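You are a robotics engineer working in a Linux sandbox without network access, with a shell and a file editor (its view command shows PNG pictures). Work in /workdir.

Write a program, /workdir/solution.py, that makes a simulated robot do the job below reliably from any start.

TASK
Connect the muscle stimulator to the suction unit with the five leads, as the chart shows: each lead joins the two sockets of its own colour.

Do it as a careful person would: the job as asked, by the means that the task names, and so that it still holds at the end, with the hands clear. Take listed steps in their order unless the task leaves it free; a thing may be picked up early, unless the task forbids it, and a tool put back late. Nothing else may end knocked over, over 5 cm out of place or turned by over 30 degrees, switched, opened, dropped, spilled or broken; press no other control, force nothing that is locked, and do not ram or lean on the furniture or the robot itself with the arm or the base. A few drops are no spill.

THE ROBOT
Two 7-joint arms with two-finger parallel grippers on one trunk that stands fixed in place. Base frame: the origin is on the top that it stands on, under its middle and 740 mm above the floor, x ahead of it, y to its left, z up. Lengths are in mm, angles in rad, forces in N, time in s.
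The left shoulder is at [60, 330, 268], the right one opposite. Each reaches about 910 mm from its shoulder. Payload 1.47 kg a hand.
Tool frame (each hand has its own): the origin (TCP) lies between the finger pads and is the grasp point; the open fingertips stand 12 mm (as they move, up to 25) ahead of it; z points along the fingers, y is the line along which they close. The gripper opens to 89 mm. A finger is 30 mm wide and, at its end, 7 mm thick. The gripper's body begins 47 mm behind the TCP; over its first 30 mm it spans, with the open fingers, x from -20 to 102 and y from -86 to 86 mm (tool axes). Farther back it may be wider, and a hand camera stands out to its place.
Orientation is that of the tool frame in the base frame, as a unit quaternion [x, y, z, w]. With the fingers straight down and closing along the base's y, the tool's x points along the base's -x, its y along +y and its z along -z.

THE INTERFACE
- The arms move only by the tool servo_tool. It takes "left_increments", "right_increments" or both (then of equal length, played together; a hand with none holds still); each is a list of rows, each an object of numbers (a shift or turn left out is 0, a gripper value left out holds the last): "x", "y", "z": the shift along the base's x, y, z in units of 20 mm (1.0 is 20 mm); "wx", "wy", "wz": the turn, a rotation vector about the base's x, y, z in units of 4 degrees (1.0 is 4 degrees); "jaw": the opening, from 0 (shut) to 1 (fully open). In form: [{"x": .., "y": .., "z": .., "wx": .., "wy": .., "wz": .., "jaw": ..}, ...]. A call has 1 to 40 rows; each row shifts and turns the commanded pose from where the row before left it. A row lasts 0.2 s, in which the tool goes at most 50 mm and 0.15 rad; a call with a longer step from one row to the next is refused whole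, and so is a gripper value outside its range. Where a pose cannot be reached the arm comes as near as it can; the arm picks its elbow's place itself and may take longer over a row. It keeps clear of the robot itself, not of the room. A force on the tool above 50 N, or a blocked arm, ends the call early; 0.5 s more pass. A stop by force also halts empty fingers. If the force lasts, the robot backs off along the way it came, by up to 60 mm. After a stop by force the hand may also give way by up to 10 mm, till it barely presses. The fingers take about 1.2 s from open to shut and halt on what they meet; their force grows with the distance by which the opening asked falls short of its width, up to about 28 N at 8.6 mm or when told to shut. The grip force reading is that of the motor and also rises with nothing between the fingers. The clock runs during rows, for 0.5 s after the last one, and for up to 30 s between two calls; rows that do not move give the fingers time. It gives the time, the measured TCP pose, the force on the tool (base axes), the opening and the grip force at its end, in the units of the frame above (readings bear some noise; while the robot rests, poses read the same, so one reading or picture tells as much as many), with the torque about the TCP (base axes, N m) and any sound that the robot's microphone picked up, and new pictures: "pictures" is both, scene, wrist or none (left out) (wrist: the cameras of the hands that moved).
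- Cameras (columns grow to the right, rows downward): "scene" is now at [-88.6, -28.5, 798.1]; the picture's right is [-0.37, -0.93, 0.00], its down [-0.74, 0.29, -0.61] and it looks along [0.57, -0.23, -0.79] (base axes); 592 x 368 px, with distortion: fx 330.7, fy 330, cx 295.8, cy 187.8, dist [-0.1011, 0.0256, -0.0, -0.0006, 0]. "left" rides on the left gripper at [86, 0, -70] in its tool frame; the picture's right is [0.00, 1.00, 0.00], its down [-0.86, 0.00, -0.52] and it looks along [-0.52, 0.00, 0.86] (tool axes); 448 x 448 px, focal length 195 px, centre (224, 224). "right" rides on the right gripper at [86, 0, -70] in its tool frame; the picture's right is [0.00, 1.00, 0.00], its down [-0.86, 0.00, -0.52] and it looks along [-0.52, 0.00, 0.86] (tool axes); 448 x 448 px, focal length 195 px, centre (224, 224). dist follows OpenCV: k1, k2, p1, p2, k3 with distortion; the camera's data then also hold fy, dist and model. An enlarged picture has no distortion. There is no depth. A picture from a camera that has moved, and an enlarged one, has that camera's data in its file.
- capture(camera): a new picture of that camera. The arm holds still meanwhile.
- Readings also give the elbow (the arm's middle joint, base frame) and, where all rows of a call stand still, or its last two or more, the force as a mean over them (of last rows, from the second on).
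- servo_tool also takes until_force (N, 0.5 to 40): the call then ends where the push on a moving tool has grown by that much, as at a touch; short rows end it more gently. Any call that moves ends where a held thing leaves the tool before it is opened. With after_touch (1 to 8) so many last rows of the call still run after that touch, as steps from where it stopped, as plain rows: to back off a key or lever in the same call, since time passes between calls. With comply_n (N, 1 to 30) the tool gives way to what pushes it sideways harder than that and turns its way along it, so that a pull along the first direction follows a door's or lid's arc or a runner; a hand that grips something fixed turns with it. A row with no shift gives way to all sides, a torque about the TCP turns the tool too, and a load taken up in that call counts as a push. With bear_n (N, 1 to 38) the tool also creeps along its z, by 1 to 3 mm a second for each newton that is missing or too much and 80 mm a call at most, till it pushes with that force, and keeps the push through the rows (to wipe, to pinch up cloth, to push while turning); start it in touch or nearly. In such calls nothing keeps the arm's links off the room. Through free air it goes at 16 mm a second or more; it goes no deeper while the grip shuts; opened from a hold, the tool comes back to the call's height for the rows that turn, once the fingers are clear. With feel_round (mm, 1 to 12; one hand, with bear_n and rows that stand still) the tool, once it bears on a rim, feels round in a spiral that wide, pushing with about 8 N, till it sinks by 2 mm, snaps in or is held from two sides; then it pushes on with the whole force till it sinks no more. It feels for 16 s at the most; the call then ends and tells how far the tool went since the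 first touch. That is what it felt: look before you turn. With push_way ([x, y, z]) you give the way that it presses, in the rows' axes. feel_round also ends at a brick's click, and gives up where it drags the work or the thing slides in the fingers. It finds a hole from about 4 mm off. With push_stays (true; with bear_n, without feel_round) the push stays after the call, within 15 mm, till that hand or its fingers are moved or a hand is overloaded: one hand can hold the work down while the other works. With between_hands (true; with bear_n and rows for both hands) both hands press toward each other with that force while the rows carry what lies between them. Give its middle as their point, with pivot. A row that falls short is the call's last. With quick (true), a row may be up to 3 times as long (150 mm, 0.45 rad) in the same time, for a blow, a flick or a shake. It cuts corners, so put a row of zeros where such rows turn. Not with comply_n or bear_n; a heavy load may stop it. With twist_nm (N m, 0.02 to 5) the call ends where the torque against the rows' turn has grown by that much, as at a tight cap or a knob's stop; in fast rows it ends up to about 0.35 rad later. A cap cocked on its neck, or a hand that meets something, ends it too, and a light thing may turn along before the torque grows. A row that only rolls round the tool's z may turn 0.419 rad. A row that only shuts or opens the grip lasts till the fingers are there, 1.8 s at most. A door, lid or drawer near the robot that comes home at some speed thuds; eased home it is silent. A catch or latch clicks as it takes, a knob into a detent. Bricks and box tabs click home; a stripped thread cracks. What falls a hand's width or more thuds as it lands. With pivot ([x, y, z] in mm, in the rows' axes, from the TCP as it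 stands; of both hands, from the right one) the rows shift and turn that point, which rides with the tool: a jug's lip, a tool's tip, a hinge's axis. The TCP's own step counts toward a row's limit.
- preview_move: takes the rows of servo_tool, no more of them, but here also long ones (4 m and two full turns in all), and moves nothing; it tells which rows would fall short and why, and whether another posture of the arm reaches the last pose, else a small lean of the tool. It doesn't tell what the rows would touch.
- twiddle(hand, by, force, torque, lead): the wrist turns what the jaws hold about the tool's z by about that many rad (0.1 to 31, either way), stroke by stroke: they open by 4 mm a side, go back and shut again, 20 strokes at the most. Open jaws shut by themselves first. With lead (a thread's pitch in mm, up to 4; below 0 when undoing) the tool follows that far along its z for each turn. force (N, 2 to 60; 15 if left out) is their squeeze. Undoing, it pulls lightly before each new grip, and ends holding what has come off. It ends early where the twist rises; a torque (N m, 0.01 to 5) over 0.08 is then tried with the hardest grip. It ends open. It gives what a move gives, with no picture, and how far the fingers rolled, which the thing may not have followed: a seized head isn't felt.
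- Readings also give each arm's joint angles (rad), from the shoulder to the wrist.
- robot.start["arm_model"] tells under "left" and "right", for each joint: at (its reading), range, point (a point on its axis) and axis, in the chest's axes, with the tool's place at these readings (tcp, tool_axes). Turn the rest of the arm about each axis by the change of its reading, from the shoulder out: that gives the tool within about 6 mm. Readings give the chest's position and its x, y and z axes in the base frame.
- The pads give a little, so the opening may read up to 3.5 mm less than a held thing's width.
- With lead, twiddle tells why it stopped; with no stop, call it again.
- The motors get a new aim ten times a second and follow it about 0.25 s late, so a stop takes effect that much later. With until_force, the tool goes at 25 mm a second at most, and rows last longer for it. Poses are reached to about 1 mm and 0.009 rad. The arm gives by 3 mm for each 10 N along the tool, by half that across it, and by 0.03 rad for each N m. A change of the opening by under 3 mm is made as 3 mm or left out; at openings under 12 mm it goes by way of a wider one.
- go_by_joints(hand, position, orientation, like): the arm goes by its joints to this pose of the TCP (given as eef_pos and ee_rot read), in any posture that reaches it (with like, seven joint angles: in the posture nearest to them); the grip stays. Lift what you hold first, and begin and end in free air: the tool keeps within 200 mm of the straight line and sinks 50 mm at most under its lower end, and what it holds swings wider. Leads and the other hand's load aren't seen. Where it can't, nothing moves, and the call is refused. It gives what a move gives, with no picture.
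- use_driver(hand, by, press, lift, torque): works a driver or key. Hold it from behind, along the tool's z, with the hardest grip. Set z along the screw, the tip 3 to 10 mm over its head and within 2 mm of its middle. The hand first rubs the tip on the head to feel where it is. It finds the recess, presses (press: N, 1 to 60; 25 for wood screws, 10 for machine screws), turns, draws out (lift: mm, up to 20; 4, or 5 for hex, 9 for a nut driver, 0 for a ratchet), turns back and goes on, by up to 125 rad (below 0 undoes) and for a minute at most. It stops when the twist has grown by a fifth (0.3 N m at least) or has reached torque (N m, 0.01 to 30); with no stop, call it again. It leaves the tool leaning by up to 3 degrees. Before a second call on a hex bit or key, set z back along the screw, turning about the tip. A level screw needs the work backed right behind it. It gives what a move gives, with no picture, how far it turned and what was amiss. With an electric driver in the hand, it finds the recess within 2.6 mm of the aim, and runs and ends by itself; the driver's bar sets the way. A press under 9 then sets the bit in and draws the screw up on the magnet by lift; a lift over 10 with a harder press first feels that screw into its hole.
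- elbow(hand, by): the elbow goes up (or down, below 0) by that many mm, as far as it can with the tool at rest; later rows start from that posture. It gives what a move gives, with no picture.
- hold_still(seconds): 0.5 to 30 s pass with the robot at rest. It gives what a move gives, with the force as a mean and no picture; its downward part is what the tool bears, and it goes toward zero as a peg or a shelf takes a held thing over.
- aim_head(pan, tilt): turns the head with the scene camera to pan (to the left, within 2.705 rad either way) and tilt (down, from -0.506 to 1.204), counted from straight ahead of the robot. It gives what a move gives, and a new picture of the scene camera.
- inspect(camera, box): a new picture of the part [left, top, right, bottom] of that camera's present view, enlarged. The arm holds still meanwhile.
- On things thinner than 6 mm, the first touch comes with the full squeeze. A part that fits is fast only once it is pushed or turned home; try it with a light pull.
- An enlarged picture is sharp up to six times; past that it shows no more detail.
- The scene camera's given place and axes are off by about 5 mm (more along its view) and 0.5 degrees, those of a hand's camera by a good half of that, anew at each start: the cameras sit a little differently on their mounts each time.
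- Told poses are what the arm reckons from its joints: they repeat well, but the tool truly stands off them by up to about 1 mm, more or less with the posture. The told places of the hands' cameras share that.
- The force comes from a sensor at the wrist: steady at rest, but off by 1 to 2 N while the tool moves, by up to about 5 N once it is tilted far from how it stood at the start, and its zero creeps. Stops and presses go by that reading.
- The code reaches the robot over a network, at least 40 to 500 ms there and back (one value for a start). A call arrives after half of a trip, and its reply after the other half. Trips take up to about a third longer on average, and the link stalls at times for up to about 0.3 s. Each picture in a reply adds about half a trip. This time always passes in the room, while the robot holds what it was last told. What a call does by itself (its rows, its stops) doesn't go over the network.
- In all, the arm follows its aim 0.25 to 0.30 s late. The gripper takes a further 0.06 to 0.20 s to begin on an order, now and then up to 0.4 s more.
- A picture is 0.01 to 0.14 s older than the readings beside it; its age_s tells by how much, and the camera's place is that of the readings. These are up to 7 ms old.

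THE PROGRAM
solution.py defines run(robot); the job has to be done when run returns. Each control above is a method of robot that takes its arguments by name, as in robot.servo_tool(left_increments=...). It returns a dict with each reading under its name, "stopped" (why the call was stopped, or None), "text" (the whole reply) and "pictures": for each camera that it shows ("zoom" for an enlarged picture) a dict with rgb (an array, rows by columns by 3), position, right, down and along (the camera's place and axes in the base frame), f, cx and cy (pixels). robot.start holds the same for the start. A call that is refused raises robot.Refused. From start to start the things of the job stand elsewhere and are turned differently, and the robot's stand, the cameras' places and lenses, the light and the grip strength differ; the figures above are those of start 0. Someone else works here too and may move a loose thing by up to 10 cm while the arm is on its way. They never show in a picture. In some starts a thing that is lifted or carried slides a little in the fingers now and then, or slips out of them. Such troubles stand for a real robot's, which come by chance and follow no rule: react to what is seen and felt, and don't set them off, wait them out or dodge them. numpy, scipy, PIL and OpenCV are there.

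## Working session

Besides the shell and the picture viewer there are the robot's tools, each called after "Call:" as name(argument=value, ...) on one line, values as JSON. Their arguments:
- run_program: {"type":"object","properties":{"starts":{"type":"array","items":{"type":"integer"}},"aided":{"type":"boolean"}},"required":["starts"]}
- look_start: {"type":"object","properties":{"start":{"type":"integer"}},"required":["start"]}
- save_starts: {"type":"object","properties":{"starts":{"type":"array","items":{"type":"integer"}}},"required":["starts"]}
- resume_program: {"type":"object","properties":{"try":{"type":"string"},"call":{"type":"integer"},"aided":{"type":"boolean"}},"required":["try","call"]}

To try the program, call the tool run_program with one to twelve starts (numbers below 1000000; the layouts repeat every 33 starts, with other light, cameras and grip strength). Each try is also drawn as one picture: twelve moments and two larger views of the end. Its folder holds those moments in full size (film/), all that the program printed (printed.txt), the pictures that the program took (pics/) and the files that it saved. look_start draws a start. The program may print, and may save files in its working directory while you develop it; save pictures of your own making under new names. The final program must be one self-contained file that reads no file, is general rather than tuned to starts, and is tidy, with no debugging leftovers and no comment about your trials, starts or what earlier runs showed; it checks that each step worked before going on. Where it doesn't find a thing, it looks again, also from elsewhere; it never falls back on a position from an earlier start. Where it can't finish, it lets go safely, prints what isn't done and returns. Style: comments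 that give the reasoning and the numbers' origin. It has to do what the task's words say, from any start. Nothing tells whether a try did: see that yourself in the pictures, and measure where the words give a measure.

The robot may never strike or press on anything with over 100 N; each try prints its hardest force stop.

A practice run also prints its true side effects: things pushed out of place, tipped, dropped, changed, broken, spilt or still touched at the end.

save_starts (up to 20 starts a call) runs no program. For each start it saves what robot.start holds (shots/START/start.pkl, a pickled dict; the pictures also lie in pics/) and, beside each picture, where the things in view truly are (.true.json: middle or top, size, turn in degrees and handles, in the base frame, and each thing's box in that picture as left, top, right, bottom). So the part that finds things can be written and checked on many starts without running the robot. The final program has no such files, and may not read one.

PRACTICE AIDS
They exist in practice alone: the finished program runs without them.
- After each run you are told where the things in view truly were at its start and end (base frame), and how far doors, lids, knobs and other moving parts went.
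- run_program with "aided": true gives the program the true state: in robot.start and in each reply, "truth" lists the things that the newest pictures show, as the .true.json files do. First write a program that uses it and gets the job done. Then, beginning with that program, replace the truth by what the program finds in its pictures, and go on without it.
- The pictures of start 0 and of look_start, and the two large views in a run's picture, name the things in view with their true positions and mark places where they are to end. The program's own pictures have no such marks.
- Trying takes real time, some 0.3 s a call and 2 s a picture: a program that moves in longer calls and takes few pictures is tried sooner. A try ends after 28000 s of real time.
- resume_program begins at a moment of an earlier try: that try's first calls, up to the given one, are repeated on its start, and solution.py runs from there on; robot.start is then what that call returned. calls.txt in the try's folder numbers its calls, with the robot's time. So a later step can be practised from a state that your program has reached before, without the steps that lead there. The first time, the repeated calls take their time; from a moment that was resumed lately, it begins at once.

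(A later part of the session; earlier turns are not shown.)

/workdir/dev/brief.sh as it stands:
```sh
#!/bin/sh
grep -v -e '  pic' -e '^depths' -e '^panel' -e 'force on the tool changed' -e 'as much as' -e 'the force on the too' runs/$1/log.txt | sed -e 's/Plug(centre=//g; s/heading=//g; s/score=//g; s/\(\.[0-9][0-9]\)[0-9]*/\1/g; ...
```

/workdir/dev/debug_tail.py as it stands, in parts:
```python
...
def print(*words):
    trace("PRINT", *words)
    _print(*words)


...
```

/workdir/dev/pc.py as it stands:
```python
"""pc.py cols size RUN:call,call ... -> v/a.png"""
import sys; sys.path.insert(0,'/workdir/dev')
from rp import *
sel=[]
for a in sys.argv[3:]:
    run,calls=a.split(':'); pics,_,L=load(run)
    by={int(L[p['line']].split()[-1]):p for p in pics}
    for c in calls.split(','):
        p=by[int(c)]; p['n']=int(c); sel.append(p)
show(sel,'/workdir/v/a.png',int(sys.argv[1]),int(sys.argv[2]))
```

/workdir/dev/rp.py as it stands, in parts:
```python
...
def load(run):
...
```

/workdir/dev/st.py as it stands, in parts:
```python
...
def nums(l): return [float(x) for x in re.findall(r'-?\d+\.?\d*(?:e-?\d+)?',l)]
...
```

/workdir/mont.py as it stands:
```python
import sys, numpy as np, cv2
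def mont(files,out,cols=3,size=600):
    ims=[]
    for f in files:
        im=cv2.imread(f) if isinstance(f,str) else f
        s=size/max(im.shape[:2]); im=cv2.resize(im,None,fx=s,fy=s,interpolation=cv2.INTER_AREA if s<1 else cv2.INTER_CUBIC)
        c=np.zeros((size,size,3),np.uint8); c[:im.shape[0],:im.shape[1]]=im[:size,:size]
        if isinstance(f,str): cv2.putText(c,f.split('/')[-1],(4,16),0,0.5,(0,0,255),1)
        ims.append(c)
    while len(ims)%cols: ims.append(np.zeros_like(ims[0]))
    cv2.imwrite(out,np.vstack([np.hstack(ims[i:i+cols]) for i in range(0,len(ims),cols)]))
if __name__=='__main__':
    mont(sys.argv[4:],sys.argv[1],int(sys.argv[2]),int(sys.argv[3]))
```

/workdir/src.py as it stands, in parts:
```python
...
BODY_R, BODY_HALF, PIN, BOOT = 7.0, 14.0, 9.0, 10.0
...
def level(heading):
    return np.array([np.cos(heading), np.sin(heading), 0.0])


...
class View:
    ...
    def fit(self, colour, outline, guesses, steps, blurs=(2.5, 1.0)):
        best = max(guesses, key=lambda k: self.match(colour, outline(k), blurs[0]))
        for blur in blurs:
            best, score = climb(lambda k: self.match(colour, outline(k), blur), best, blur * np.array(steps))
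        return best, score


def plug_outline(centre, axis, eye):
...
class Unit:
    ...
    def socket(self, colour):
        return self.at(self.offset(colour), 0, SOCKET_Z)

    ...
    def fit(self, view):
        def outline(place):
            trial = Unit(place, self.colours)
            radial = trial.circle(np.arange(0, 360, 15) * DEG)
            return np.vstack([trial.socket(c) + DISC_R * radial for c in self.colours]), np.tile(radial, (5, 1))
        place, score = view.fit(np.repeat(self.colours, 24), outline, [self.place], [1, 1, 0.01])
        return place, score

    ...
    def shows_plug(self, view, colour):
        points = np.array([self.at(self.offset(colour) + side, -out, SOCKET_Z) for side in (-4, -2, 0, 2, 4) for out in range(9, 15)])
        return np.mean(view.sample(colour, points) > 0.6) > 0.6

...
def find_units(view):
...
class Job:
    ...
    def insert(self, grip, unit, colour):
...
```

Call:
run_program(starts=[396,397,400,402,404,407,411,415,419,423,425,426])

```text
start 396: the program ran to its end; ended at 667 s after 390 calls; force stops 0; side effects: none; picture: runs/030_start396/film.png
truly, at the start (base frame, mm): red lead middle [484.0, -297.0, 13.0]; red plug middle [258.0, -328.0, 17.0], turned 98.0 degrees; red plug middle [711.0, -267.0, 17.0], turned 99.0 degrees; yellow lead middle [476.0, -236.0, 13.0]; yellow plug middle [250.0, -266.0, 17.0], turned 98.0 degrees; yellow plug middle [703.0, -205.0, 17.0], turned -83.0 degrees; blue lead middle [489.0, -329.0, 13.0]; blue plug middle [262.0, -359.0, 17.0], turned 100.0 degrees; blue plug middle [715.0, -298.0, 17.0], turned -83.0 degrees; green lead middle [472.0, -205.0, 13.0]; green plug middle [245.0, -236.0, 17.0], turned 98.0 degrees; green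 plug middle [699.0, -175.0, 17.0], turned -83.0 degrees; black lead middle [480.0, -266.0, 13.0]; black plug middle [254.0, -297.0, 17.0], turned 101.0 degrees; black plug middle [707.0, -236.0, 17.0], turned -83.0 degrees; wiring chart middle [420.0, 122.0, 133.0], turned -11.0 degrees
truly, at the end (base frame, mm): red lead middle [427.0, -287.0, 33.0]; red plug middle [258.0, -219.0, 50.0], turned 152.0 degrees; red plug middle [559.0, -180.0, 50.0], turned -167.0 degrees; yellow lead middle [453.0, -284.0, 29.0]; yellow plug middle [301.0, -214.0, 50.0], turned 157.0 degrees; yellow plug middle [516.0, -184.0, 50.0], turned 7.0 degrees; blue lead middle [500.0, -278.0, 30.0]; blue plug middle [345.0, -207.0, 50.0], turned 64.0 degrees; blue plug middle [646.0, -167.0, 50.0], turned 5.0 degrees; green lead middle [491.0, -274.0, 28.0]; green plug middle [388.0, -201.0, 50.0], turned 9.0 degrees; green plug middle [603.0, -172.0, 50.0], turned 8.0 degrees; black lead middle [558.0, -278.0, 30.0]; black plug middle [432.0, -195.0, 50.0], turned 19.0 degrees; black plug middle [690.0, -161.0, 50.0], turned 7.0 degrees; muscle stimulator middle [336.0, -138.0, 59.0], turned 8.0 degrees
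Trouble: practice drop.
Trouble: practice drop.
Trouble: practice drop.
All ten plugs are home.

start 397: the program ran to its end; ended at 697 s after 456 calls; force stops 0; side effects: none; picture: runs/030_start397/film.png
truly, at the start (base frame, mm): red lead middle [403.0, -416.0, 13.0]; red plug middle [177.0, -381.0, 17.0], turned 82.0 degrees; red plug middle [629.0, -452.0, 17.0], turned 82.0 degrees; yellow lead middle [413.0, -355.0, 13.0]; yellow plug middle [187.0, -319.0, 17.0], turned 81.0 degrees; yellow plug middle [639.0, -391.0, 17.0], turned -100.0 degrees; blue lead middle [399.0, -447.0, 13.0]; blue plug middle [173.0, -411.0, 17.0], turned -103.0 degrees; blue plug middle [624.0, -483.0, 17.0], turned -100.0 degrees; green lead middle [418.0, -324.0, 13.0]; green plug middle [192.0, -289.0, 17.0], turned 81.0 degrees; green plug middle [644.0, -360.0, 17.0], turned -99.0 degrees; black lead middle [408.0, -385.0, 13.0]; black plug middle [182.0, -350.0, 17.0], turned -130.0 degrees; black plug middle [634.0, -421.0, 17.0], turned -100.0 degrees; wiring chart middle [440.0, 7.0, 133.0], turned -14.0 degrees
truly, at the end (base frame, mm): red lead middle [349.0, -390.0, 33.0]; red plug middle [209.0, -276.0, 50.0], turned 165.0 degrees; red plug middle [510.0, -323.0, 50.0], turned 177.0 degrees; yellow lead middle [376.0, -397.0, 29.0]; yellow plug middle [253.0, -282.0, 50.0], turned 167.0 degrees; yellow plug middle [467.0, -316.0, 50.0], turned -10.0 degrees; blue lead middle [430.0, -399.0, 24.0]; blue plug middle [297.0, -290.0, 49.0], turned 156.0 degrees; blue plug middle [597.0, -337.0, 50.0], turned -15.0 degrees; green lead middle [428.0, -410.0, 31.0]; green plug middle [340.0, -296.0, 50.0], turned 10.0 degrees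; green plug middle [554.0, -329.0, 50.0], turned -8.0 degrees; black lead middle [480.0, -418.0, 31.0]; black plug middle [384.0, -303.0, 50.0], turned 6.0 degrees; black plug middle [641.0, -343.0, 50.0], turned -9.0 degrees; muscle stimulator middle [308.0, -220.0, 59.0], turned -9.0 degrees
Trouble: practice drop.
Trouble: practice drop.
Trouble: practice drop.
Trouble: the fingers met something on the way down.
Trouble: the fingers met something on the way down.
All ten plugs are home.

start 400: the program ran to its end; ended at 629 s after 423 calls; force stops 0; side effects: none; picture: runs/030_start400/film.png
truly, at the start (base frame, mm): red lead middle [479.0, -250.0, 13.0]; red plug middle [256.0, -301.0, 17.0], turned 103.0 degrees; red plug middle [702.0, -200.0, 17.0], turned 103.0 degrees; yellow lead middle [465.0, -190.0, 13.0]; yellow plug middle [242.0, -240.0, 17.0], turned 103.0 degrees; yellow plug middle [689.0, -140.0, 17.0], turned -78.0 degrees; blue lead middle [486.0, -281.0, 13.0]; blue plug middle [263.0, -331.0, 17.0], turned -82.0 degrees; blue plug middle [709.0, -230.0, 17.0], turned -78.0 degrees; green lead middle [459.0, -159.0, 13.0]; green plug middle [235.0, -210.0, 17.0], turned 103.0 degrees; green plug middle [682.0, -110.0, 17.0], turned -78.0 degrees; black lead middle [472.0, -220.0, 13.0]; black plug middle [249.0, -270.0, 17.0], turned -109.0 degrees; black plug middle [695.0, -170.0, 17.0], turned -79.0 degrees; muscle stimulator middle [312.0, -102.0, 59.0], turned 13.0 degrees
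truly, at the end (base frame, mm): red lead middle [418.0, -245.0, 32.0]; red plug middle [246.0, -191.0, 50.0], turned -170.0 degrees; red plug middle [543.0, -124.0, 50.0], turned -157.0 degrees; yellow lead middle [437.0, -246.0, 27.0]; yellow plug middle [289.0, -181.0, 50.0], turned 30.0 degrees; yellow plug middle [500.0, -133.0, 50.0], turned 13.0 degrees; blue lead middle [497.0, -227.0, 28.0]; blue plug middle [332.0, -171.0, 50.0], turned 33.0 degrees; blue plug middle [628.0, -104.0, 50.0], turned 10.0 degrees; green lead middle [493.0, -226.0, 27.0]; green plug middle [374.0, -162.0, 50.0], turned 18.0 degrees; green plug middle [587.0, -114.0, 50.0], turned 16.0 degrees; black lead middle [552.0, -224.0, 31.0]; black plug middle [418.0, -152.0, 50.0], turned 15.0 degrees; black plug middle [671.0, -95.0, 50.0], turned 12.0 degrees; muscle stimulator middle [317.0, -104.0, 59.0], turned 13.0 degrees
Trouble: practice drop.
Trouble: practice drop.
Trouble: practice drop.
All ten plugs are home.

start 402: the program ran to its end; ended at 765 s after 417 calls; force stops 0; side effects: none; picture: runs/030_start402/film.png
truly, at the start (base frame, mm): red lead middle [550.0, -359.0, 13.0]; red plug middle [328.0, -415.0, 17.0], turned 105.0 degrees; red plug middle [772.0, -302.0, 17.0], turned 105.0 degrees; yellow lead middle [534.0, -299.0, 13.0]; yellow plug middle [313.0, -355.0, 17.0], turned 105.0 degrees; yellow plug middle [756.0, -242.0, 17.0], turned -77.0 degrees; blue lead middle [558.0, -389.0, 13.0]; blue plug middle [336.0, -445.0, 17.0], turned 106.0 degrees; blue plug middle [779.0, -332.0, 17.0], turned -77.0 degrees; green lead middle [527.0, -268.0, 13.0]; green plug middle [305.0, -325.0, 17.0], turned 105.0 degrees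; green plug middle [749.0, -212.0, 17.0], turned -76.0 degrees; black lead middle [542.0, -328.0, 13.0]; black plug middle [320.0, -385.0, 17.0], turned 108.0 degrees; black plug middle [764.0, -272.0, 17.0], turned -77.0 degrees; wiring chart middle [406.0, 16.0, 133.0], turned 8.0 degrees
truly, at the end (base frame, mm): red lead middle [489.0, -360.0, 34.0]; red plug middle [315.0, -309.0, 50.0], turned 15.0 degrees; red plug middle [610.0, -233.0, 50.0], turned -159.0 degrees; yellow lead middle [500.0, -359.0, 25.0]; yellow plug middle [357.0, -298.0, 50.0], turned 86.0 degrees; yellow plug middle [568.0, -244.0, 50.0], turned 15.0 degrees; blue lead middle [565.0, -339.0, 29.0]; blue plug middle [401.0, -287.0, 50.0], turned 28.0 degrees; green lead middle [557.0, -339.0, 27.0]; green plug middle [443.0, -276.0, 50.0], turned 14.0 degrees; green plug middle [653.0, -222.0, 50.0], turned 15.0 degrees; black lead middle [619.0, -333.0, 30.0]; black plug middle [486.0, -265.0, 50.0], turned 76.0 degrees; black plug middle [738.0, -201.0, 50.0], turned 14.0 degrees; muscle stimulator middle [383.0, -219.0, 59.0], turned 14.0 degrees; electrotherapy board middle [531.0, -274.0, 5.0], turned 14.0 degrees
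Trouble: practice drop.
Trouble: practice drop.
Trouble: practice drop.
Trouble: the fingers met something on the way down.
Trouble: the fingers met something on the way down.
All ten plugs are home.

start 404: the program ran to its end; ended at 767 s after 423 calls; force stops 0; side effects: none; picture: runs/030_start404/film.png
truly, at the start (base frame, mm): red lead middle [489.0, -387.0, 13.0]; red plug middle [264.0, -427.0, 17.0], turned 101.0 degrees; red plug middle [714.0, -347.0, 17.0], turned 101.0 degrees; yellow lead middle [478.0, -327.0, 13.0]; yellow plug middle [253.0, -366.0, 17.0], turned 100.0 degrees; yellow plug middle [703.0, -286.0, 17.0], turned -81.0 degrees; blue lead middle [495.0, -418.0, 13.0]; blue plug middle [269.0, -458.0, 17.0], turned -84.0 degrees; blue plug middle [720.0, -378.0, 17.0], turned -81.0 degrees; green lead middle [473.0, -296.0, 13.0]; green plug middle [248.0, -336.0, 17.0], turned 100.0 degrees; black lead middle [483.0, -356.0, 13.0]; black plug middle [258.0, -397.0, 17.0], turned -111.0 degrees; black plug middle [709.0, -317.0, 17.0], turned -81.0 degrees; wiring chart middle [424.0, 1.0, 133.0], turned 12.0 degrees; suction unit middle [585.0, -186.0, 59.0], turned 10.0 degrees
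truly, at the end (base frame, mm): red lead middle [432.0, -379.0, 32.0]; red plug middle [259.0, -320.0, 49.0], turned 23.0 degrees; red plug middle [559.0, -268.0, 50.0], turned -143.0 degrees; yellow lead middle [457.0, -376.0, 29.0]; yellow plug middle [302.0, -312.0, 50.0], turned 14.0 degrees; yellow plug middle [516.0, -275.0, 50.0], turned 11.0 degrees; blue lead middle [505.0, -367.0, 30.0]; blue plug middle [346.0, -305.0, 49.0], turned 28.0 degrees; blue plug middle [645.0, -252.0, 50.0], turned 9.0 degrees; green lead middle [492.0, -364.0, 28.0]; green plug middle [389.0, -297.0, 50.0], turned 11.0 degrees; green plug middle [602.0, -259.0, 50.0], turned 10.0 degrees; black lead middle [560.0, -367.0, 30.0]; black plug middle [432.0, -289.0, 50.0], turned 162.0 degrees; black plug middle [688.0, -245.0, 50.0], turned 9.0 degrees; muscle stimulator middle [334.0, -236.0, 59.0], turned 10.0 degrees
Trouble: practice drop.
Trouble: practice drop.
Trouble: the fingers met something on the way down.
Trouble: practice drop.
All ten plugs are home.

start 407: the program ran to its end; ended at 629 s after 390 calls; force stops 0; side effects: none; picture: runs/030_start407/film.png
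truly, at the start (base frame, mm): red lead middle [522.0, -317.0, 13.0]; red plug middle [298.0, -363.0, 17.0], turned 102.0 degrees; red plug middle [746.0, -271.0, 17.0], turned 102.0 degrees; yellow lead middle [509.0, -257.0, 13.0]; yellow plug middle [286.0, -303.0, 17.0], turned 102.0 degrees; yellow plug middle [734.0, -210.0, 17.0], turned -79.0 degrees; blue lead middle [529.0, -348.0, 13.0]; blue plug middle [304.0, -394.0, 17.0], turned -83.0 degrees; blue plug middle [752.0, -301.0, 17.0], turned -79.0 degrees; green lead middle [503.0, -226.0, 13.0]; green plug middle [279.0, -272.0, 17.0], turned 102.0 degrees; green plug middle [727.0, -180.0, 17.0], turned -79.0 degrees; black lead middle [515.0, -286.0, 13.0]; black plug middle [292.0, -333.0, 17.0], turned -110.0 degrees; black plug middle [740.0, -241.0, 17.0], turned -80.0 degrees; wiring chart middle [431.0, 84.0, 133.0], turned 10.0 degrees
truly, at the end (base frame, mm): red lead middle [462.0, -314.0, 33.0]; red plug middle [290.0, -255.0, 50.0], turned 12.0 degrees; red plug middle [587.0, -194.0, 50.0], turned -3.0 degrees; yellow lead middle [479.0, -314.0, 27.0]; yellow plug middle [333.0, -246.0, 50.0], turned 55.0 degrees; yellow plug middle [545.0, -202.0, 50.0], turned 12.0 degrees; blue lead middle [539.0, -296.0, 28.0]; blue plug middle [376.0, -237.0, 50.0], turned 124.0 degrees; blue plug middle [674.0, -176.0, 50.0], turned 8.0 degrees; green lead middle [531.0, -295.0, 26.0]; green plug middle [419.0, -229.0, 50.0], turned 165.0 degrees; green plug middle [631.0, -185.0, 50.0], turned 12.0 degrees; black lead middle [594.0, -293.0, 30.0]; black plug middle [462.0, -220.0, 50.0], turned 14.0 degrees; muscle stimulator middle [362.0, -169.0, 59.0], turned 12.0 degrees; electrotherapy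 board middle [507.0, -231.0, 5.0], turned 12.0 degrees
Trouble: practice drop.
Trouble: practice drop.
Trouble: practice drop.
All ten plugs are home.

start 411: the program ran to its end; ended at 606 s after 381 calls; force stops 1, the hardest at 50 N; side effects: none; picture: runs/030_start411/film.png
truly, at the start (base frame, mm): red lead middle [495.0, -332.0, 13.0]; red plug middle [268.0, -361.0, 17.0], turned 98.0 degrees; red plug middle [721.0, -302.0, 17.0], turned 98.0 degrees; yellow lead middle [486.0, -271.0, 13.0]; yellow plug middle [260.0, -300.0, 17.0], turned 98.0 degrees; yellow plug middle [714.0, -241.0, 17.0], turned -84.0 degrees; blue lead middle [499.0, -363.0, 13.0]; blue plug middle [272.0, -392.0, 17.0], turned -87.0 degrees; blue plug middle [725.0, -333.0, 17.0], turned -83.0 degrees; green lead middle [483.0, -239.0, 13.0]; green plug middle [256.0, -269.0, 17.0], turned 98.0 degrees; green plug middle [710.0, -210.0, 17.0], turned -83.0 degrees; black lead middle [490.0, -301.0, 13.0]; black plug middle [264.0, -330.0, 17.0], turned -114.0 degrees; black plug middle [717.0, -272.0, 17.0], turned -84.0 degrees; wiring chart middle [431.0, 75.0, 133.0], turned 15.0 degrees
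truly, at the end (base frame, mm): red lead middle [435.0, -324.0, 35.0]; red plug middle [268.0, -252.0, 50.0], turned 16.0 degrees; red plug middle [570.0, -213.0, 50.0], turned -165.0 degrees; yellow lead middle [456.0, -325.0, 28.0]; yellow plug middle [311.0, -247.0, 50.0], turned 14.0 degrees; yellow plug middle [527.0, -220.0, 50.0], turned 9.0 degrees; blue lead middle [509.0, -312.0, 30.0]; blue plug middle [355.0, -242.0, 50.0], turned 15.0 degrees; green lead middle [501.0, -314.0, 27.0]; green plug middle [398.0, -236.0, 50.0], turned 8.0 degrees; green plug middle [613.0, -208.0, 50.0], turned 8.0 degrees; black lead middle [568.0, -313.0, 32.0]; black plug middle [442.0, -230.0, 50.0], turned 12.0 degrees; muscle stimulator middle [346.0, -172.0, 59.0], turned 7.0 degrees; electrotherapy board middle [487.0, -244.0, 5.0], turned 7.0 degrees; wiring chart middle [431.0, 75.0, 133.0], turned 15.0 degrees
Trouble: practice drop.
Trouble: practice drop.
Trouble: practice drop.
All ten plugs are home.

start 415: the program ran to its end; ended at 705 s after 487 calls; force stops 1, the hardest at 50 N; side effects: none; picture: runs/030_start415/film.png
truly, at the start (base frame, mm): red lead middle [413.0, -304.0, 13.0]; red plug middle [184.0, -309.0, 17.0], turned 92.0 degrees; red plug middle [642.0, -299.0, 17.0], turned 92.0 degrees; yellow lead middle [411.0, -242.0, 13.0]; yellow plug middle [183.0, -247.0, 17.0], turned 92.0 degrees; yellow plug middle [640.0, -237.0, 17.0], turned -90.0 degrees; blue lead middle [414.0, -335.0, 13.0]; blue plug middle [185.0, -340.0, 17.0], turned -93.0 degrees; blue plug middle [642.0, -330.0, 17.0], turned -90.0 degrees; green lead middle [411.0, -211.0, 13.0]; green plug middle [182.0, -216.0, 17.0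], turned 92.0 degrees; green plug middle [640.0, -206.0, 17.0], turned -89.0 degrees; black lead middle [412.0, -272.0, 13.0]; black plug middle [184.0, -278.0, 17.0], turned -120.0 degrees; black plug middle [641.0, -268.0, 17.0], turned -90.0 degrees; wiring chart middle [388.0, 103.0, 133.0], turned -13.0 degrees
truly, at the end (base frame, mm): red lead middle [353.0, -288.0, 32.0]; red plug middle [198.0, -199.0, 50.0], turned 179.0 degrees; red plug middle [501.0, -193.0, 50.0], turned -147.0 degrees; yellow lead middle [389.0, -285.0, 30.0]; yellow plug middle [241.0, -198.0, 50.0], turned 177.0 degrees; yellow plug middle [457.0, -194.0, 50.0], turned -166.0 degrees; blue lead middle [438.0, -283.0, 24.0]; blue plug middle [285.0, -198.0, 49.0], turned 161.0 degrees; blue plug middle [589.0, -191.0, 49.0], turned -19.0 degrees; green lead middle [437.0, -290.0, 32.0]; green plug middle [329.0, -197.0, 50.0], turned 18.0 degrees; green plug middle [545.0, -192.0, 50.0], turned 1.0 degrees; black lead middle [492.0, -293.0, 30.0]; black plug middle [373.0, -196.0, 50.0], turned 16.0 degrees; black plug middle [633.0, -191.0, 50.0], turned 0.0 degrees; muscle stimulator middle [284.0, -128.0, 59.0], turned 1.0 degrees
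Trouble: practice drop.
Trouble: practice drop.
Trouble: practice drop.
Trouble: the fingers met something on the way down.
Trouble: the fingers met something on the way down.
Trouble: the fingers met something on the way down.
All ten plugs are home.

start 419: the program ran to its end; ended at 676 s after 403 calls; force stops 0; side effects: none; picture: runs/030_start419/film.png
truly, at the start (base frame, mm): red lead middle [448.0, -312.0, 13.0]; red plug middle [219.0, -317.0, 17.0], turned 92.0 degrees; red plug middle [676.0, -307.0, 17.0], turned 92.0 degrees; yellow lead middle [446.0, -250.0, 13.0]; yellow plug middle [218.0, -255.0, 17.0], turned 92.0 degrees; yellow plug middle [675.0, -245.0, 17.0], turned -90.0 degrees; blue lead middle [449.0, -343.0, 13.0]; blue plug middle [220.0, -348.0, 17.0], turned -93.0 degrees; blue plug middle [677.0, -338.0, 17.0], turned -90.0 degrees; green lead middle [446.0, -219.0, 13.0]; green plug middle [217.0, -224.0, 17.0], turned 92.0 degrees; green plug middle [674.0, -214.0, 17.0], turned -89.0 degrees; black lead middle [447.0, -280.0, 13.0]; black plug middle [218.0, -286.0, 17.0], turned -120.0 degrees; black plug middle [676.0, -276.0, 17.0], turned -90.0 degrees; muscle stimulator middle [314.0, -134.0, 59.0], turned 1.0 degrees
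truly, at the end (base frame, mm): red lead middle [389.0, -297.0, 34.0]; red plug middle [232.0, -209.0, 50.0], turned 19.0 degrees; red plug middle [536.0, -202.0, 50.0], turned -167.0 degrees; yellow lead middle [402.0, -304.0, 28.0]; yellow plug middle [276.0, -207.0, 50.0], turned 179.0 degrees; yellow plug middle [493.0, -203.0, 50.0], turned -3.0 degrees; blue lead middle [465.0, -293.0, 30.0]; blue plug middle [320.0, -206.0, 50.0], turned 49.0 degrees; blue plug middle [624.0, -200.0, 50.0], turned -2.0 degrees; green lead middle [457.0, -295.0, 27.0]; green plug middle [363.0, -206.0, 50.0], turned 3.0 degrees; green plug middle [580.0, -201.0, 50.0], turned 2.0 degrees; black lead middle [527.0, -303.0, 31.0]; black plug middle [408.0, -204.0, 50.0], turned 4.0 degrees; black plug middle [668.0, -199.0, 50.0], turned 1.0 degrees; muscle stimulator middle [319.0, -137.0, 59.0], turned 1.0 degrees
Trouble: practice drop.
Trouble: practice drop.
Trouble: practice drop.
All ten plugs are home.

start 423: the program ran to its end; ended at 671 s after 444 calls; force stops 0; side effects: none; picture: runs/030_start423/film.png
truly, at the start (base frame, mm): red lead middle [426.0, -376.0, 13.0]; red plug middle [197.0, -379.0, 17.0], turned 91.0 degrees; red plug middle [654.0, -372.0, 17.0], turned 92.0 degrees; yellow lead middle [424.0, -314.0, 13.0]; yellow plug middle [196.0, -318.0, 17.0], turned 91.0 degrees; yellow plug middle [653.0, -310.0, 17.0], turned -90.0 degrees; blue lead middle [426.0, -407.0, 13.0]; blue plug middle [197.0, -410.0, 17.0], turned -94.0 degrees; blue plug middle [655.0, -403.0, 17.0], turned -90.0 degrees; green lead middle [424.0, -283.0, 13.0]; green plug middle [195.0, -287.0, 17.0], turned 91.0 degrees; green plug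 middle [653.0, -279.0, 17.0], turned -89.0 degrees; black lead middle [425.0, -344.0, 13.0]; black plug middle [196.0, -348.0, 17.0], turned -120.0 degrees; black plug middle [654.0, -341.0, 17.0], turned -91.0 degrees; wiring chart middle [378.0, -1.0, 133.0], turned 1.0 degrees
truly, at the end (base frame, mm): red lead middle [367.0, -360.0, 33.0]; red plug middle [210.0, -271.0, 50.0], turned 180.0 degrees; red plug middle [514.0, -266.0, 50.0], turned -173.0 degrees; yellow lead middle [384.0, -365.0, 27.0]; yellow plug middle [254.0, -270.0, 50.0], turned 174.0 degrees; yellow plug middle [470.0, -267.0, 50.0], turned -1.0 degrees; blue lead middle [444.0, -357.0, 30.0]; blue plug middle [298.0, -271.0, 49.0], turned 149.0 degrees; blue plug middle [602.0, -266.0, 50.0], turned -15.0 degrees; green lead middle [436.0, -358.0, 28.0]; green plug middle [341.0, -270.0, 50.0], turned -1.0 degrees; green plug middle [559.0, -266.0, 50.0], turned 3.0 degrees; black lead middle [501.0, -366.0, 30.0]; black plug middle [386.0, -268.0, 50.0], turned 18.0 degrees; black plug middle [646.0, -266.0, 50.0], turned -1.0 degrees; muscle stimulator middle [297.0, -200.0, 59.0], turned 1.0 degrees
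Trouble: practice drop.
Trouble: practice drop.
Trouble: the fingers met something on the way down.
Trouble: the fingers met something on the way down.
Trouble: practice drop.
All ten plugs are home.

start 425: the program ran to its end; ended at 640 s after 410 calls; force stops 0; side effects: none; picture: runs/030_start425/film.png
truly, at the start (base frame, mm): red lead middle [635.0, -368.0, 13.0]; red plug middle [448.0, -499.0, 17.0], turned 126.0 degrees; red plug middle [823.0, -236.0, 17.0], turned 126.0 degrees; yellow lead middle [600.0, -317.0, 13.0]; yellow plug middle [413.0, -448.0, 17.0], turned 125.0 degrees; yellow plug middle [787.0, -186.0, 17.0], turned -56.0 degrees; blue lead middle [654.0, -393.0, 13.0]; blue plug middle [466.0, -524.0, 17.0], turned -59.0 degrees; blue plug middle [841.0, -262.0, 17.0], turned -56.0 degrees; green lead middle [582.0, -291.0, 13.0]; green plug middle [395.0, -423.0, 17.0], turned 125.0 degrees; black lead middle [617.0, -342.0, 13.0]; black plug middle [430.0, -474.0, 17.0], turned -86.0 degrees; black plug middle [805.0, -211.0, 17.0], turned -56.0 degrees; muscle stimulator middle [425.0, -294.0, 59.0], turned 35.0 degrees; wiring chart middle [387.0, -21.0, 133.0], turned 15.0 degrees
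truly, at the end (base frame, mm): red lead middle [577.0, -390.0, 34.0]; red plug middle [396.0, -405.0, 50.0], turned 36.0 degrees; red plug middle [644.0, -230.0, 50.0], turned 16.0 degrees; yellow lead middle [591.0, -382.0, 29.0]; yellow plug middle [431.0, -379.0, 50.0], turned 71.0 degrees; yellow plug middle [609.0, -255.0, 50.0], turned 34.0 degrees; blue lead middle [640.0, -342.0, 27.0]; blue plug middle [468.0, -354.0, 50.0], turned 140.0 degrees; green lead middle [633.0, -346.0, 27.0]; green plug middle [503.0, -329.0, 50.0], turned 36.0 degrees; green plug middle [681.0, -205.0, 50.0], turned 36.0 degrees; black lead middle [692.0, -318.0, 29.0]; black plug middle [539.0, -303.0, 50.0], turned 37.0 degrees; black plug middle [752.0, -154.0, 50.0], turned 34.0 degrees; muscle stimulator middle [428.0, -297.0, 59.0], turned 35.0 degrees; electrotherapy board middle [586.0, -296.0, 5.0], turned 35.0 degrees
Trouble: practice drop.
Trouble: practice drop.
Trouble: practice drop.
All ten plugs are home.

start 426: the program ran to its end; ended at 698 s after 435 calls; force stops 0; side effects: none; picture: runs/030_start426/film.png
truly, at the start (base frame, mm): red lead middle [512.0, -343.0, 13.0]; red plug middle [287.0, -382.0, 17.0], turned 100.0 degrees; red plug middle [737.0, -303.0, 17.0], turned 100.0 degrees; yellow lead middle [501.0, -282.0, 13.0]; yellow plug middle [276.0, -321.0, 17.0], turned 100.0 degrees; yellow plug middle [727.0, -242.0, 17.0], turned -81.0 degrees; blue lead middle [518.0, -374.0, 13.0]; blue plug middle [292.0, -412.0, 17.0], turned -85.0 degrees; blue plug middle [743.0, -334.0, 17.0], turned -81.0 degrees; green lead middle [496.0, -251.0, 13.0]; green plug middle [271.0, -290.0, 17.0], turned 100.0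 degrees; green plug middle [721.0, -212.0, 17.0], turned -80.0 degrees; black lead middle [506.0, -312.0, 13.0]; black plug middle [281.0, -351.0, 17.0], turned -111.0 degrees; black plug middle [732.0, -273.0, 17.0], turned -82.0 degrees
truly, at the end (base frame, mm): red lead middle [452.0, -335.0, 34.0]; red plug middle [281.0, -273.0, 50.0], turned 14.0 degrees; red plug middle [581.0, -221.0, 50.0], turned -73.0 degrees; yellow lead middle [482.0, -332.0, 31.0]; yellow plug middle [325.0, -266.0, 50.0], turned 16.0 degrees; yellow plug middle [538.0, -228.0, 50.0], turned 10.0 degrees; blue lead middle [531.0, -323.0, 29.0]; blue plug middle [369.0, -258.0, 49.0], turned 15.0 degrees; green lead middle [522.0, -327.0, 32.0]; green plug middle [411.0, -251.0, 50.0], turned 9.0 degrees; green plug middle [625.0, -213.0, 50.0], turned 11.0 degrees; black lead middle [587.0, -321.0, 30.0]; black plug middle [455.0, -243.0, 50.0], turned 22.0 degrees; muscle stimulator middle [356.0, -190.0, 59.0], turned 10.0 degrees; electrotherapy board middle [500.0, -256.0, 5.0], turned 10.0 degrees; wiring chart middle [419.0, 67.0, 133.0], turned 0.0 degrees
Trouble: practice drop.
Trouble: practice drop.
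Trouble: practice drop.
Trouble: the green plug can't be taken squarely.
All ten plugs are home.
```

```bash
cd /workdir; for f in runs/030_*/log.txt; do echo "$f: missed $(grep -c ^missed $f) behind $(grep -c ^behind $f) aside $(grep -c ^aside $f) refused $(grep -c 'swing refused' $f) passed $(grep -c passed $f) off $(grep -c ^off $f) heard: $(grep ^heard $f | sort | uniq -c | tr -s ' \n' ' ')"; done; grep -B2 -A3 passed runs/030_*/log.txt | cut -c1-420; grep -h "^rough" runs/030_*/log.txt | sed -e 's/\(\.[0-9][0-9]\)[0-9]*/\1/g; s/  */ /g'; grep -h -B4 "met something" runs/030_*/log.txt | grep -v "^stopped\|PRINT" | cut -c1-100; grep -h "^off" runs/030_*/log.txt
```

```text
runs/030_start396/log.txt: missed 0 behind 0 aside 2 refused 0 passed 0 off 0 heard:  10 heard snap 
runs/030_start397/log.txt: missed 0 behind 1 aside 4 refused 0 passed 0 off 0 heard:  10 heard snap 
runs/030_start400/log.txt: missed 0 behind 1 aside 2 refused 0 passed 0 off 2 heard:  10 heard snap 1 heard thud 
runs/030_start402/log.txt: missed 0 behind 0 aside 2 refused 0 passed 0 off 0 heard:  10 heard snap 
runs/030_start404/log.txt: missed 2 behind 0 aside 2 refused 0 passed 0 off 0 heard:  10 heard snap 
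runs/030_start407/log.txt: missed 0 behind 0 aside 2 refused 0 passed 0 off 0 heard:  10 heard snap 
runs/030_start411/log.txt: missed 0 behind 0 aside 2 refused 0 passed 1 off 0 heard:  10 heard snap 
runs/030_start415/log.txt: missed 4 behind 1 aside 3 refused 0 passed 1 off 1 heard:  10 heard snap 
runs/030_start419/log.txt: missed 1 behind 0 aside 2 refused 0 passed 0 off 0 heard:  10 heard snap 
runs/030_start423/log.txt: missed 1 behind 1 aside 2 refused 0 passed 0 off 0 heard:  10 heard snap 
runs/030_start425/log.txt: missed 0 behind 0 aside 2 refused 4 passed 0 off 0 heard:  10 heard snap 
runs/030_start426/log.txt: missed 0 behind 0 aside 6 refused 0 passed 0 off 0 heard:  10 heard snap 
runs/030_start411/log.txt-shut 13.70 28.00 [-0.5  0.   0. ]
runs/030_start411/log.txt-hold [ 253.64 -138.48  120.89] [  6.69   0.   -20.  ]
runs/030_start411/log.txt:stopped left stopped in row 11 (left hand): the force on the tool passed its limit at 50 N (the readings are from after the stop); the commanded pose is now the measured one [-0.6  0.6  2.3]
runs/030_start411/log.txt-touch [-0.34 -0.22 -0.59]
runs/030_start411/log.txt-held [-5.5 15.7 32.7] [ 0.06 -1.02 -0.49] [ 0.35  0.16  0.8   2.38 -0.01  0.31 -1.9 ]
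runs/030_start411/log.txt-   pic 358
--
runs/030_start415/log.txt-grasp [88.27 20.    0.  ] 12.50 False
runs/030_start415/log.txt-down [ 1.46 -0.4   0.21] [0.4 0.  1.8]
runs/030_start415/log.txt:stopped right stopped in row 2 (right hand): the force on the tool passed its limit at 50 N (the readings are from after the stop); the commanded pose is now the measured one [-0.1  0.   1.7]
runs/030_start415/log.txt-shut 3.00 26.00 [-0.3 -0.3  1.4]
runs/030_start415/log.txt-   pic 453
runs/030_start415/log.txt-plug [ 597.09 -320.89] 98.27 0.91 near [(([ 604.17, -318.81]), (93.0), (0.9660241556167602))]
rough [(([ 338.49, -191.24, 0.14]), ([-0.44, -0.73, -0. ]), (0.45)), (([ 598.2 , -154.51, 0.14]), ([-1.14, -0.44, 0. ]), (0.45))]
rough [(([ 549.15, -324.91, -0.15]), ([-0.25, -0.19, -0. ]), (0.41)), (([ 292.69, -284.63, -0.16]), ([-0.44, 0.18, -0. ]), (0.32)), (([300.68, 235.36, -0.14]), ([0., 0., 0.]), (0.0))]
rough [(([ 326.57, -156.64, 0.22]), ([ 0.21, -0.25, -0. ]), (0.40)), (([ 580.32, -100.24, 0.22]), ([0.7 , 0.65, 0. ]), (0.38))]
rough [(([ 392.69, -266.65, 0.26]), ([-0.19, -0.8 , 0. ]), (0.48)), (([ 644.44, -200.83, 0.26]), ([-0.38, -0.61, -0. ]), (0.43))]
rough [(([ 337.15, -286.96, 0.17]), ([-0.86, -0.03, -0. ]), (0.46)), (([ 595.47, -241.86, 0.17]), ([-0.89, -0.08, -0. ]), (0.43))]
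rough [(([ 368.71, -218.78, 0.2 ]), ([ 0.31, -0.85, -0. ]), (0.51)), (([ 621.87, -166.19, 0.21]), ([ 0.45, -1.17, -0. ]), (0.48))]
rough [(([ 348.43, -223.79, 0.12]), ([-0.18, 1.73, 0. ]), (0.39)), (([ 607.09, -192.25, 0.12]), ([ 0.35, 1.99, -0. ]), (0.38)), (([568.68, 360.15, 0.15]), ([0., 0., 0.]), (0.0))]
rough [(([ 539.9 , -174.4 , 0.03]), ([ 0.35, -0.49, 0. ]), (0.50)), (([ 281.42, -180.75, 0.02]), ([ 0.27, -0.49, -0. ]), (0.47))]
rough [(([ 573.81, -180.4 , 0.02]), ([-1.03, 0.86, -0. ]), (0.37)), (([ 310.89, -186.61, 0.03]), ([-1.54, 0.87, 0. ]), (0.35))]
rough [(([ 551.12, -257.48, 0.02]), ([ 0.8 , -0.46, 0. ]), (0.44)), (([ 293.44, -260.76, 0.01]), ([ 0.86, -0.49, 0. ]), (0.41))]
rough [(([ 452.79, -345.21, 0.62]), ([ 0.62, -0.33, -0. ]), (0.36)), (([499.64, 214.25, 0.17]), ([0., 0., 0.]), (0.0))]
rough [(([ 457.72, -339.29, 0.62]), ([ 0.09, -0.48, 0.01]), (0.37)), (([ 669.98, -189.65, 0.62]), ([ 0.5 , -1.53, -0.01]), (0.25))]
rough [(([ 358.02, -242.87, 0.17]), ([-0.02, 0.66, -0. ]), (0.44)), (([ 614.74, -199.29, 0.17]), ([ 0.26, 0.25, -0. ]), (0.42))]
others []
grasp [83.28  0.    0.  ] 18.50 True
down [ 1.47 -1.06  7.7 ] [-0.7 -0.3  2.6]
--
aside [   7.42 -113.68    0.  ]
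grasp [83.98 20.    0.  ] 12.50 False
down [0.78 0.1  3.61] [-1.3 -0.2  2.1]
--
others []
grasp [106.27   0.     0.  ] 18.50 True
down [ 0.69 -0.64 11.9 ] [-0.3  0.3  2.3]
--
others []
grasp [104.31   0.     0.  ] 18.50 True
down [ 0.04 -0.48  9.7 ] [-0.7  0.   2.5]
--
others [([  5., -46.])]
grasp [70.23  0.    0.  ] 18.50 True
down [ 0.88 -0.22  4.6 ] [-1.7  0.   1.4]
--
others []
grasp [104.9   0.    0. ] 18.50 True
down [1.35 1.98 5.8 ] [-0.5  0.5  2.4]
--
others []
grasp [102.54   0.     0.  ] 18.50 True
down [1.32 1.2  5.7 ] [-0.7 -0.2  2.4]
--
others []
grasp [102.64  10.     0.  ] 18.50 True
down [ 1.4  -0.29  5.59] [ 0.  -0.9  2.4]
--
others []
grasp [100.93   0.     0.  ] 18.50 True
down [ 1.4  -0.44  6.  ] [-1.1 -0.1  2.3]
--
others []
grasp [99.91  0.    0.  ] 18.50 True
down [1.99 0.03 6.  ] [-1.  -0.2  2.1]
off 11.50 [ 0.11  0.38  0.21  2.07 -0.1   0.68  1.23]
off 3.30 [ 0.11  0.39  0.2   2.08 -0.11  0.68  1.24]
off 3.59 [ 0.32  0.49 -0.2   1.91  0.24  0.75  2.96]
```

```bash
cd /workdir && f() { dev/brief.sh $1 130 | grep -v "^swing\|^occupied\|^hold\|^held\|^touch\|^stopped left" | awk '/^ press/{printf "(%s,%s) ",$2,$3; next}{print}'; }; f 030_start400 | grep -B3 -A3 thud; echo; for s in 400 397 423 415; do f 030_start$s | grep -B9 -A2 "^behind" | cut -c1-260; echo; done; f 030_start426 | grep -B22 -A12 "squarely" | grep -v "^down\|^shut"
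```

```text
shut 13.90 27.70 [ 0.3 -0.5 0.3]
DROP 2.46
PRINT Trouble: practice drop.
heard thud
== plug_in 1 yellow 357.60
plug [ 534.51 -165.29] 126.98 0.67 near [(([ 536.55, -165.28]), (131.0), (0.84))]
others []

plug [ 284.77 -251.6 ] 116.86 0.95 near [(([ 284.86, -250.58]), (116.0), (0.95))]
others [([-39., 27.]), ([23., 34.])]
grasp [116.48 0. 2. ] 18.50 True
down [ 0.5 -0.38 0.65] [ 0.2 0.2 -0.1]
shut 13.60 27.70 [ 0. 0.2 -0.1]
in hand [-0.62 -0.04 -0.65] 0.18 0.90
socket [ 0.31 -1.51] 0.76
seat [102.52 0.07 0. ]
(0.00,-6.89) (0.17,-3.61) (0.20,-0.86) (0.02,1.29) (3.15,2.75) (4.37,2.81) (7.61,2.81) (9.81,4.14) (13.63,4.16) (18.76,4.23) (18.70,9.01) (22.96,9.15) (27.58,10.29) (30.85,12.41) (31.48,15.76) push False 15.76 31.48 [ 1.4 -2.2 0.2]
behind 6.50 [102.52 0. 0. ]
(0.00,1.02) (5.88,0.99) (12.81,1.04) (18.23,1.21) (23.86,1.20) (27.11,2.81) (27.90,6.14) (29.27,8.22) (35.69,8.69) (41.36,8.81) push False 8.81 41.36 [ 0.4 -0.4 0.2]
(0.00,8.85) (5.90,8.48) (13.21,8.58) (17.11,8.64) (24.32,8.90) (30.00,9.18) (38.26,9.33) push False 9.33 38.26 [-1. -0.5 -3.9]

others []
grasp [79.21 0. 0. ] 18.50 True
stopped right stopped in row 9 (ri [-0.8 0.4 1.2]
down [-0. 0.45 3.9 ] [-0.8 0.4 1.2]
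shut 14.00 24.90 [ 0.5 -0.1 -0.1]
in hand [-0.93 0.4 -1.39] 1.04 0.75
socket [ 0.59 -1.07] 0.97
seat [80.95 0.16 0. ]
(0.00,-6.02) (0.05,-3.25) (0.15,0.23) (-0.15,1.51) (2.63,2.44) (4.90,2.51) (10.05,3.48) (14.12,3.48) (20.70,3.59) (26.43,3.87) (22.29,10.89) (27.90,11.19) (33.74,11.78) (37.91,14.09) push False 14.09 37.91 [-0.1 -0.6 -0.8]
behind 6.50 [80.95 0. 0. ]
(0.00,-0.38) (3.67,0.58) (5.59,2.80) (12.38,2.77) (17.02,3.51) (21.93,4.38) (26.64,4.98) (28.78,6.84) (34.99,7.36) (39.39,7.72) push False 7.72 39.39 [ 0.7 -1. 0.3]
(0.00,7.65) (4.51,7.73) (9.09,7.71) (16.11,8.43) (22.78,8.58) (29.06,8.42) (34.63,9.25) (40.81,8.78) push False 8.78 40.81 [ 3. -1.4 -6.9]

plug [ 558.68 -342.92] 99.09 0.90 near [(([ 558.41, -340.07]), (99.0), (0.95))]
others []
grasp [99.14 15. -2. ] 18.50 True
down [0.28 1. 1.89] [ 0.2 -0.6 1.1]
shut 14.00 28.00 [-0.7 0.2 2.1]
in hand [-0.86 -0.04 -1.03] -0.78 0.70
socket [ 0.06 -1.5 ] 0.98
seat [90.65 14.76 0. ]
(0.00,-6.50) (-0.10,-3.41) (0.00,-0.60) (-0.00,1.19) (-0.10,4.40) (2.80,4.59) (5.12,4.59) (10.51,4.49) (7.55,8.80) (11.48,9.20) (17.19,9.89) (22.06,10.90) (25.83,12.29) (30.58,13.09) push False 13.09 30.58 [-0.3 -2.6 -2.6]
behind 6.00 [90.65 0. 0. ]
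(0.00,0.22) (2.00,2.32) (3.70,4.12) (6.38,6.11) (11.69,6.32) heard snap
(14.11,8.42) push True 8.42 14.11 [ 0. -1. 0.1]

(0.00,-6.10) (1.60,-3.49) (7.28,-2.89) (13.20,-2.89) push False -2.89 13.20 [ 0.8 -0.3 -1.3]
missed [0. 0. 0.]
(0.00,-6.19) (2.69,-4.01) (10.99,-4.19) (14.91,-4.30) push False -4.30 14.91 [-0.7 -2.7 0.4]
missed [0. 0. 2.5]
(0.00,-6.50) (2.32,-4.09) (10.39,-4.19) (15.19,-4.29) push False -4.29 15.19 [ 0.1 -0.6 0.1]
missed [0. 0. 5.]
(0.00,-6.70) (2.41,-4.31) (7.60,-4.19) (15.61,-4.10) push False -4.10 15.61 [ 0. -2.6 -0.9]
missed [0. 0. 7.5]
(0.00,-6.29) (1.10,-3.72) (5.52,-2.39) (8.65,-1.41) (13.08,-0.70) (17.35,0.40) (20.37,2.02) (21.05,4.71) (22.30,7.29) (23.52,9.49) (29.20,10.39) (31.33,11.58) (37.21,12.29) push False 12.29 37.21 [ 0.5 -0.9 0.3]
behind 6.50 [91.31 0. 0. ]
(0.00,-0.53) (3.21,2.09) (5.73,1.99) (12.49,2.10) (17.40,2.20) (23.29,2.40) (25.90,3.77) (22.55,8.45) (27.12,9.06) (34.24,9.26) (41.43,9.46) push False 9.46 41.43 [-0.5 -4.5 3. ]
(0.00,9.07) (7.54,9.17) (13.18,9.30) heard snap

PRINT Trouble: practice drop.
== plug_in 1 green 470.40
plug [ 720.55 -269.75] 48.62 0.88 near [(([ 721.18, -269.78]), (48.0), (0.95))]
others [([-13., -14.])]
aside [-6.47 20.24 0. ]
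grasp [38.26 30. -8. ] 12.50 False
plug [ 714.58 -249.28] 48.26 0.96 near [(([ 710.68, -242.85]), (62.0), (0.94))]
others [([-20., -18.])]
aside [-16. -14.18 0. ]
grasp [61.97 0. 0. ] 18.50 False
stopped right stopped in row 6 (ri [-0.1 -0.2 -0.4]
plug [ 694.48 -256.75] 61.97 0.94 near [(([ 710.47, -245.97]), (63.0), (0.94))]
others [([-18., -19.])]
aside [-15.11 -15. 0. ]
grasp [62.85 25. -4. ] 18.50 False
stopped right stopped in row 5 (ri [0.5 0. 0.2]
PRINT Trouble: the green plug can't be taken squarely.
== plug_in 1 green 534.70
plug [ 706.75 -253.56] 70.78 0.85 near [(([ 707.33, -253.47]), (70.0), (0.93))]
others [([-12., -17.])]
aside [ 12.68 -68.08 0. ]
grasp [70.12 0. 0. ] 18.50 False
plug [ 719.93 -321.37] 70.12 0.93 near [(([ 723.29, -322.2 ]), (63.0), (0.96))]
others []
grasp [63.24 0. 0. ] 18.50 True
```

```bash
cd /workdir && grep -n -A16 "def plug_depth\|def depth_of\|def pin_depth" dev/src_v4.py | head -40; cat > dev/t19.py <<'E'
import sys; sys.path.insert(0,'/workdir'); sys.path.insert(0,'/workdir/dev')
import glob
from src import *
from rp import load
np.set_printoptions(precision=2,suppress=True,linewidth=200)
def gap(self, view, colour):
    def outline(k):
        axis = level(self.heading + k[1])
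        return plug_outline(self.socket(colour) - (BODY_HALF + k[0]) * axis, axis, view.eye)
    return view.fit(colour, outline, [(gap, 0) for gap in range(0, 10, 2)], [1, 0.05], [1.5])
out=[]
for run in sorted(glob.glob('runs/029_*')+glob.glob('runs/030_*')):
    run=run[5:]; pics,shift,L=load(run)
    us=[find_units(View(p,shift))[0] for p in pics if p['label'].startswith('unit')]
    for p in pics:
        if p['label'].startswith('panel'):
            v=View(p,shift); u=min(us,key=lambda u:np.linalg.norm(u.middle-v.eye)); u.place,sc=u.fit(v)
            for c in u.colours:
                if u.shows_plug(v,c):
                    k,s=gap(u,v,c); out.append((round(float(k[0]),1),round(float(s),2),c,run[-3:],L[p['line']].split()[-1]))
out.sort(); print(len(out),out[:3],out[-8:]); a=np.array([o[:2] for o in out]); print(np.percentile(a,[0,5,50,95,100],axis=0).T)
E
time python3 dev/t19.py
```

```text
891 [(-3.4, 0.63, 0, '407', '284'), (-3.3, 0.63, 0, '407', '227'), (-3.3, 0.63, 3, '407', '313')] [(6.6, 0.57, 4, '415', '292'), (6.7, 0.55, 4, '407', '385'), (7.7, 0.56, 4, '332', '215'), (7.8, 0.59, 4, '423', '439'), (8.4, 0.59, 4, '332', '313'), (8.5, 0.54, 4, '407', '171'), (8.6, 0.55, 4, '407', '356'), (9.0, 0.55, 4, '407', '389')]
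[[-3.4  -3.   -1.6   2.55  9.  ]
 [ 0.54  0.59  0.62  0.88  0.9 ]]
real	0m30.689s
user	0m28.716s
sys	0m0.911s
```

```bash
cd /workdir && grep -n -B2 -A18 "def .*depth" dev/src_v4.py | head -60; grep -n "depths" dev/src_v4.py; python3 - <<'E'
import sys,glob; sys.path.insert(0,'dev')
from st import *
a=np.array([nums(l) for f in glob.glob('runs/027_*/log.txt') for l in open(f) if l.startswith('depths')]).reshape(-1,5,3)
for i in range(5):
    k=a[:,i][a[:,i,2]>0.56]; print(i,len(k),np.percentile(k[:,0],[0,5,50,95,100]))
E
python3 dev/pc.py 2 750 030_start407:389 029_start332:313
```

```text
345-        return level(self.heading)
346-
347:    def at(self, right, depth, z):
348-        return self.middle + right * self.along + depth * self.inward + (z - SOCKET_Z) * UP
349-
350-    def offset(self, colour):
351-        return (self.colours.index(colour) - 2) * SOCKET_PITCH
352-
353-    def socket(self, colour):
354-        return self.at(self.offset(colour), 0, SOCKET_Z)
355-
356-    def circle(self, angles):
357-        return np.outer(np.sin(angles), self.along) + np.outer(np.cos(angles), UP)
358-
359-    def fit(self, view):
360-        def outline(place):
361-            trial = Unit(place, self.colours)
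362-            radial = trial.circle(np.arange(0, 360, 15) * DEG)
363-            return np.vstack([trial.socket(c) + DISC_R * radial for c in self.colours]), np.tile(radial, (5, 1))
364-        place, score = view.fit(np.repeat(self.colours, 24), outline, [self.place], [1, 1, 0.01])
365-        return place, score
--
622-        goal = (seat.at(grip.centre) - unit.middle) @ unit.along
623-
624:        def upright(right, depth):
625-            pose = Pose(np.zeros(3), unit.heading, grip.tilt).placing(grip.centre, unit.at(right, depth, CARRY_Z))
626-            return self.right.within_reach(pose)
627-
628-        return [start.moved((CARRY_Z - centre[2]) * UP), upright(right + np.clip(goal - right, -40, 40), min(depth, -85)),
629-                upright(goal, -90), seat.moved(-35 * unit.inward).backed(-30 * grip.tilt)]
630-
631-    # ---- the left hand
632-
633-    def hold(self, unit, colour):
634-        poses = (Pose(np.zeros(3), unit.place[2], tilt * DEG, -20 * DEG)
635-                 .placing((0, 0, FINGER_TIP), unit.at(unit.offset(colour) - short, 90, UNIT_TOP))
636-                 for short in range(0, 90, 10) for tilt in range(0, 25, 2))
637-        pose = next((pose for pose in poses if self.left.reaches(pose)), None)
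638-        if pose is None:
639-            raise Trouble("the left hand can't reach the unit")
640-        trace("hold", pose.p, np.degrees(pose[1:]))
641-        self.holding = True
642-        self.left.go(pose.backed(220), pose.backed(20), jaw=0)
532:                trace("depths", *("%.1f/%.0f/%.2f" % k for k in unit.shown))
0 125 [7.6  7.92 8.6  9.4  9.6 ]
1 172 [5.1   6.155 8.6   9.4   9.6  ]
2 127 [5.7 7.2 8.5 9.4 9.8]
3 140 [ 5.7    6.295  8.35   9.4   10.   ]
4 78 [ 7.8   8.74  9.8  10.4  10.6 ]
```

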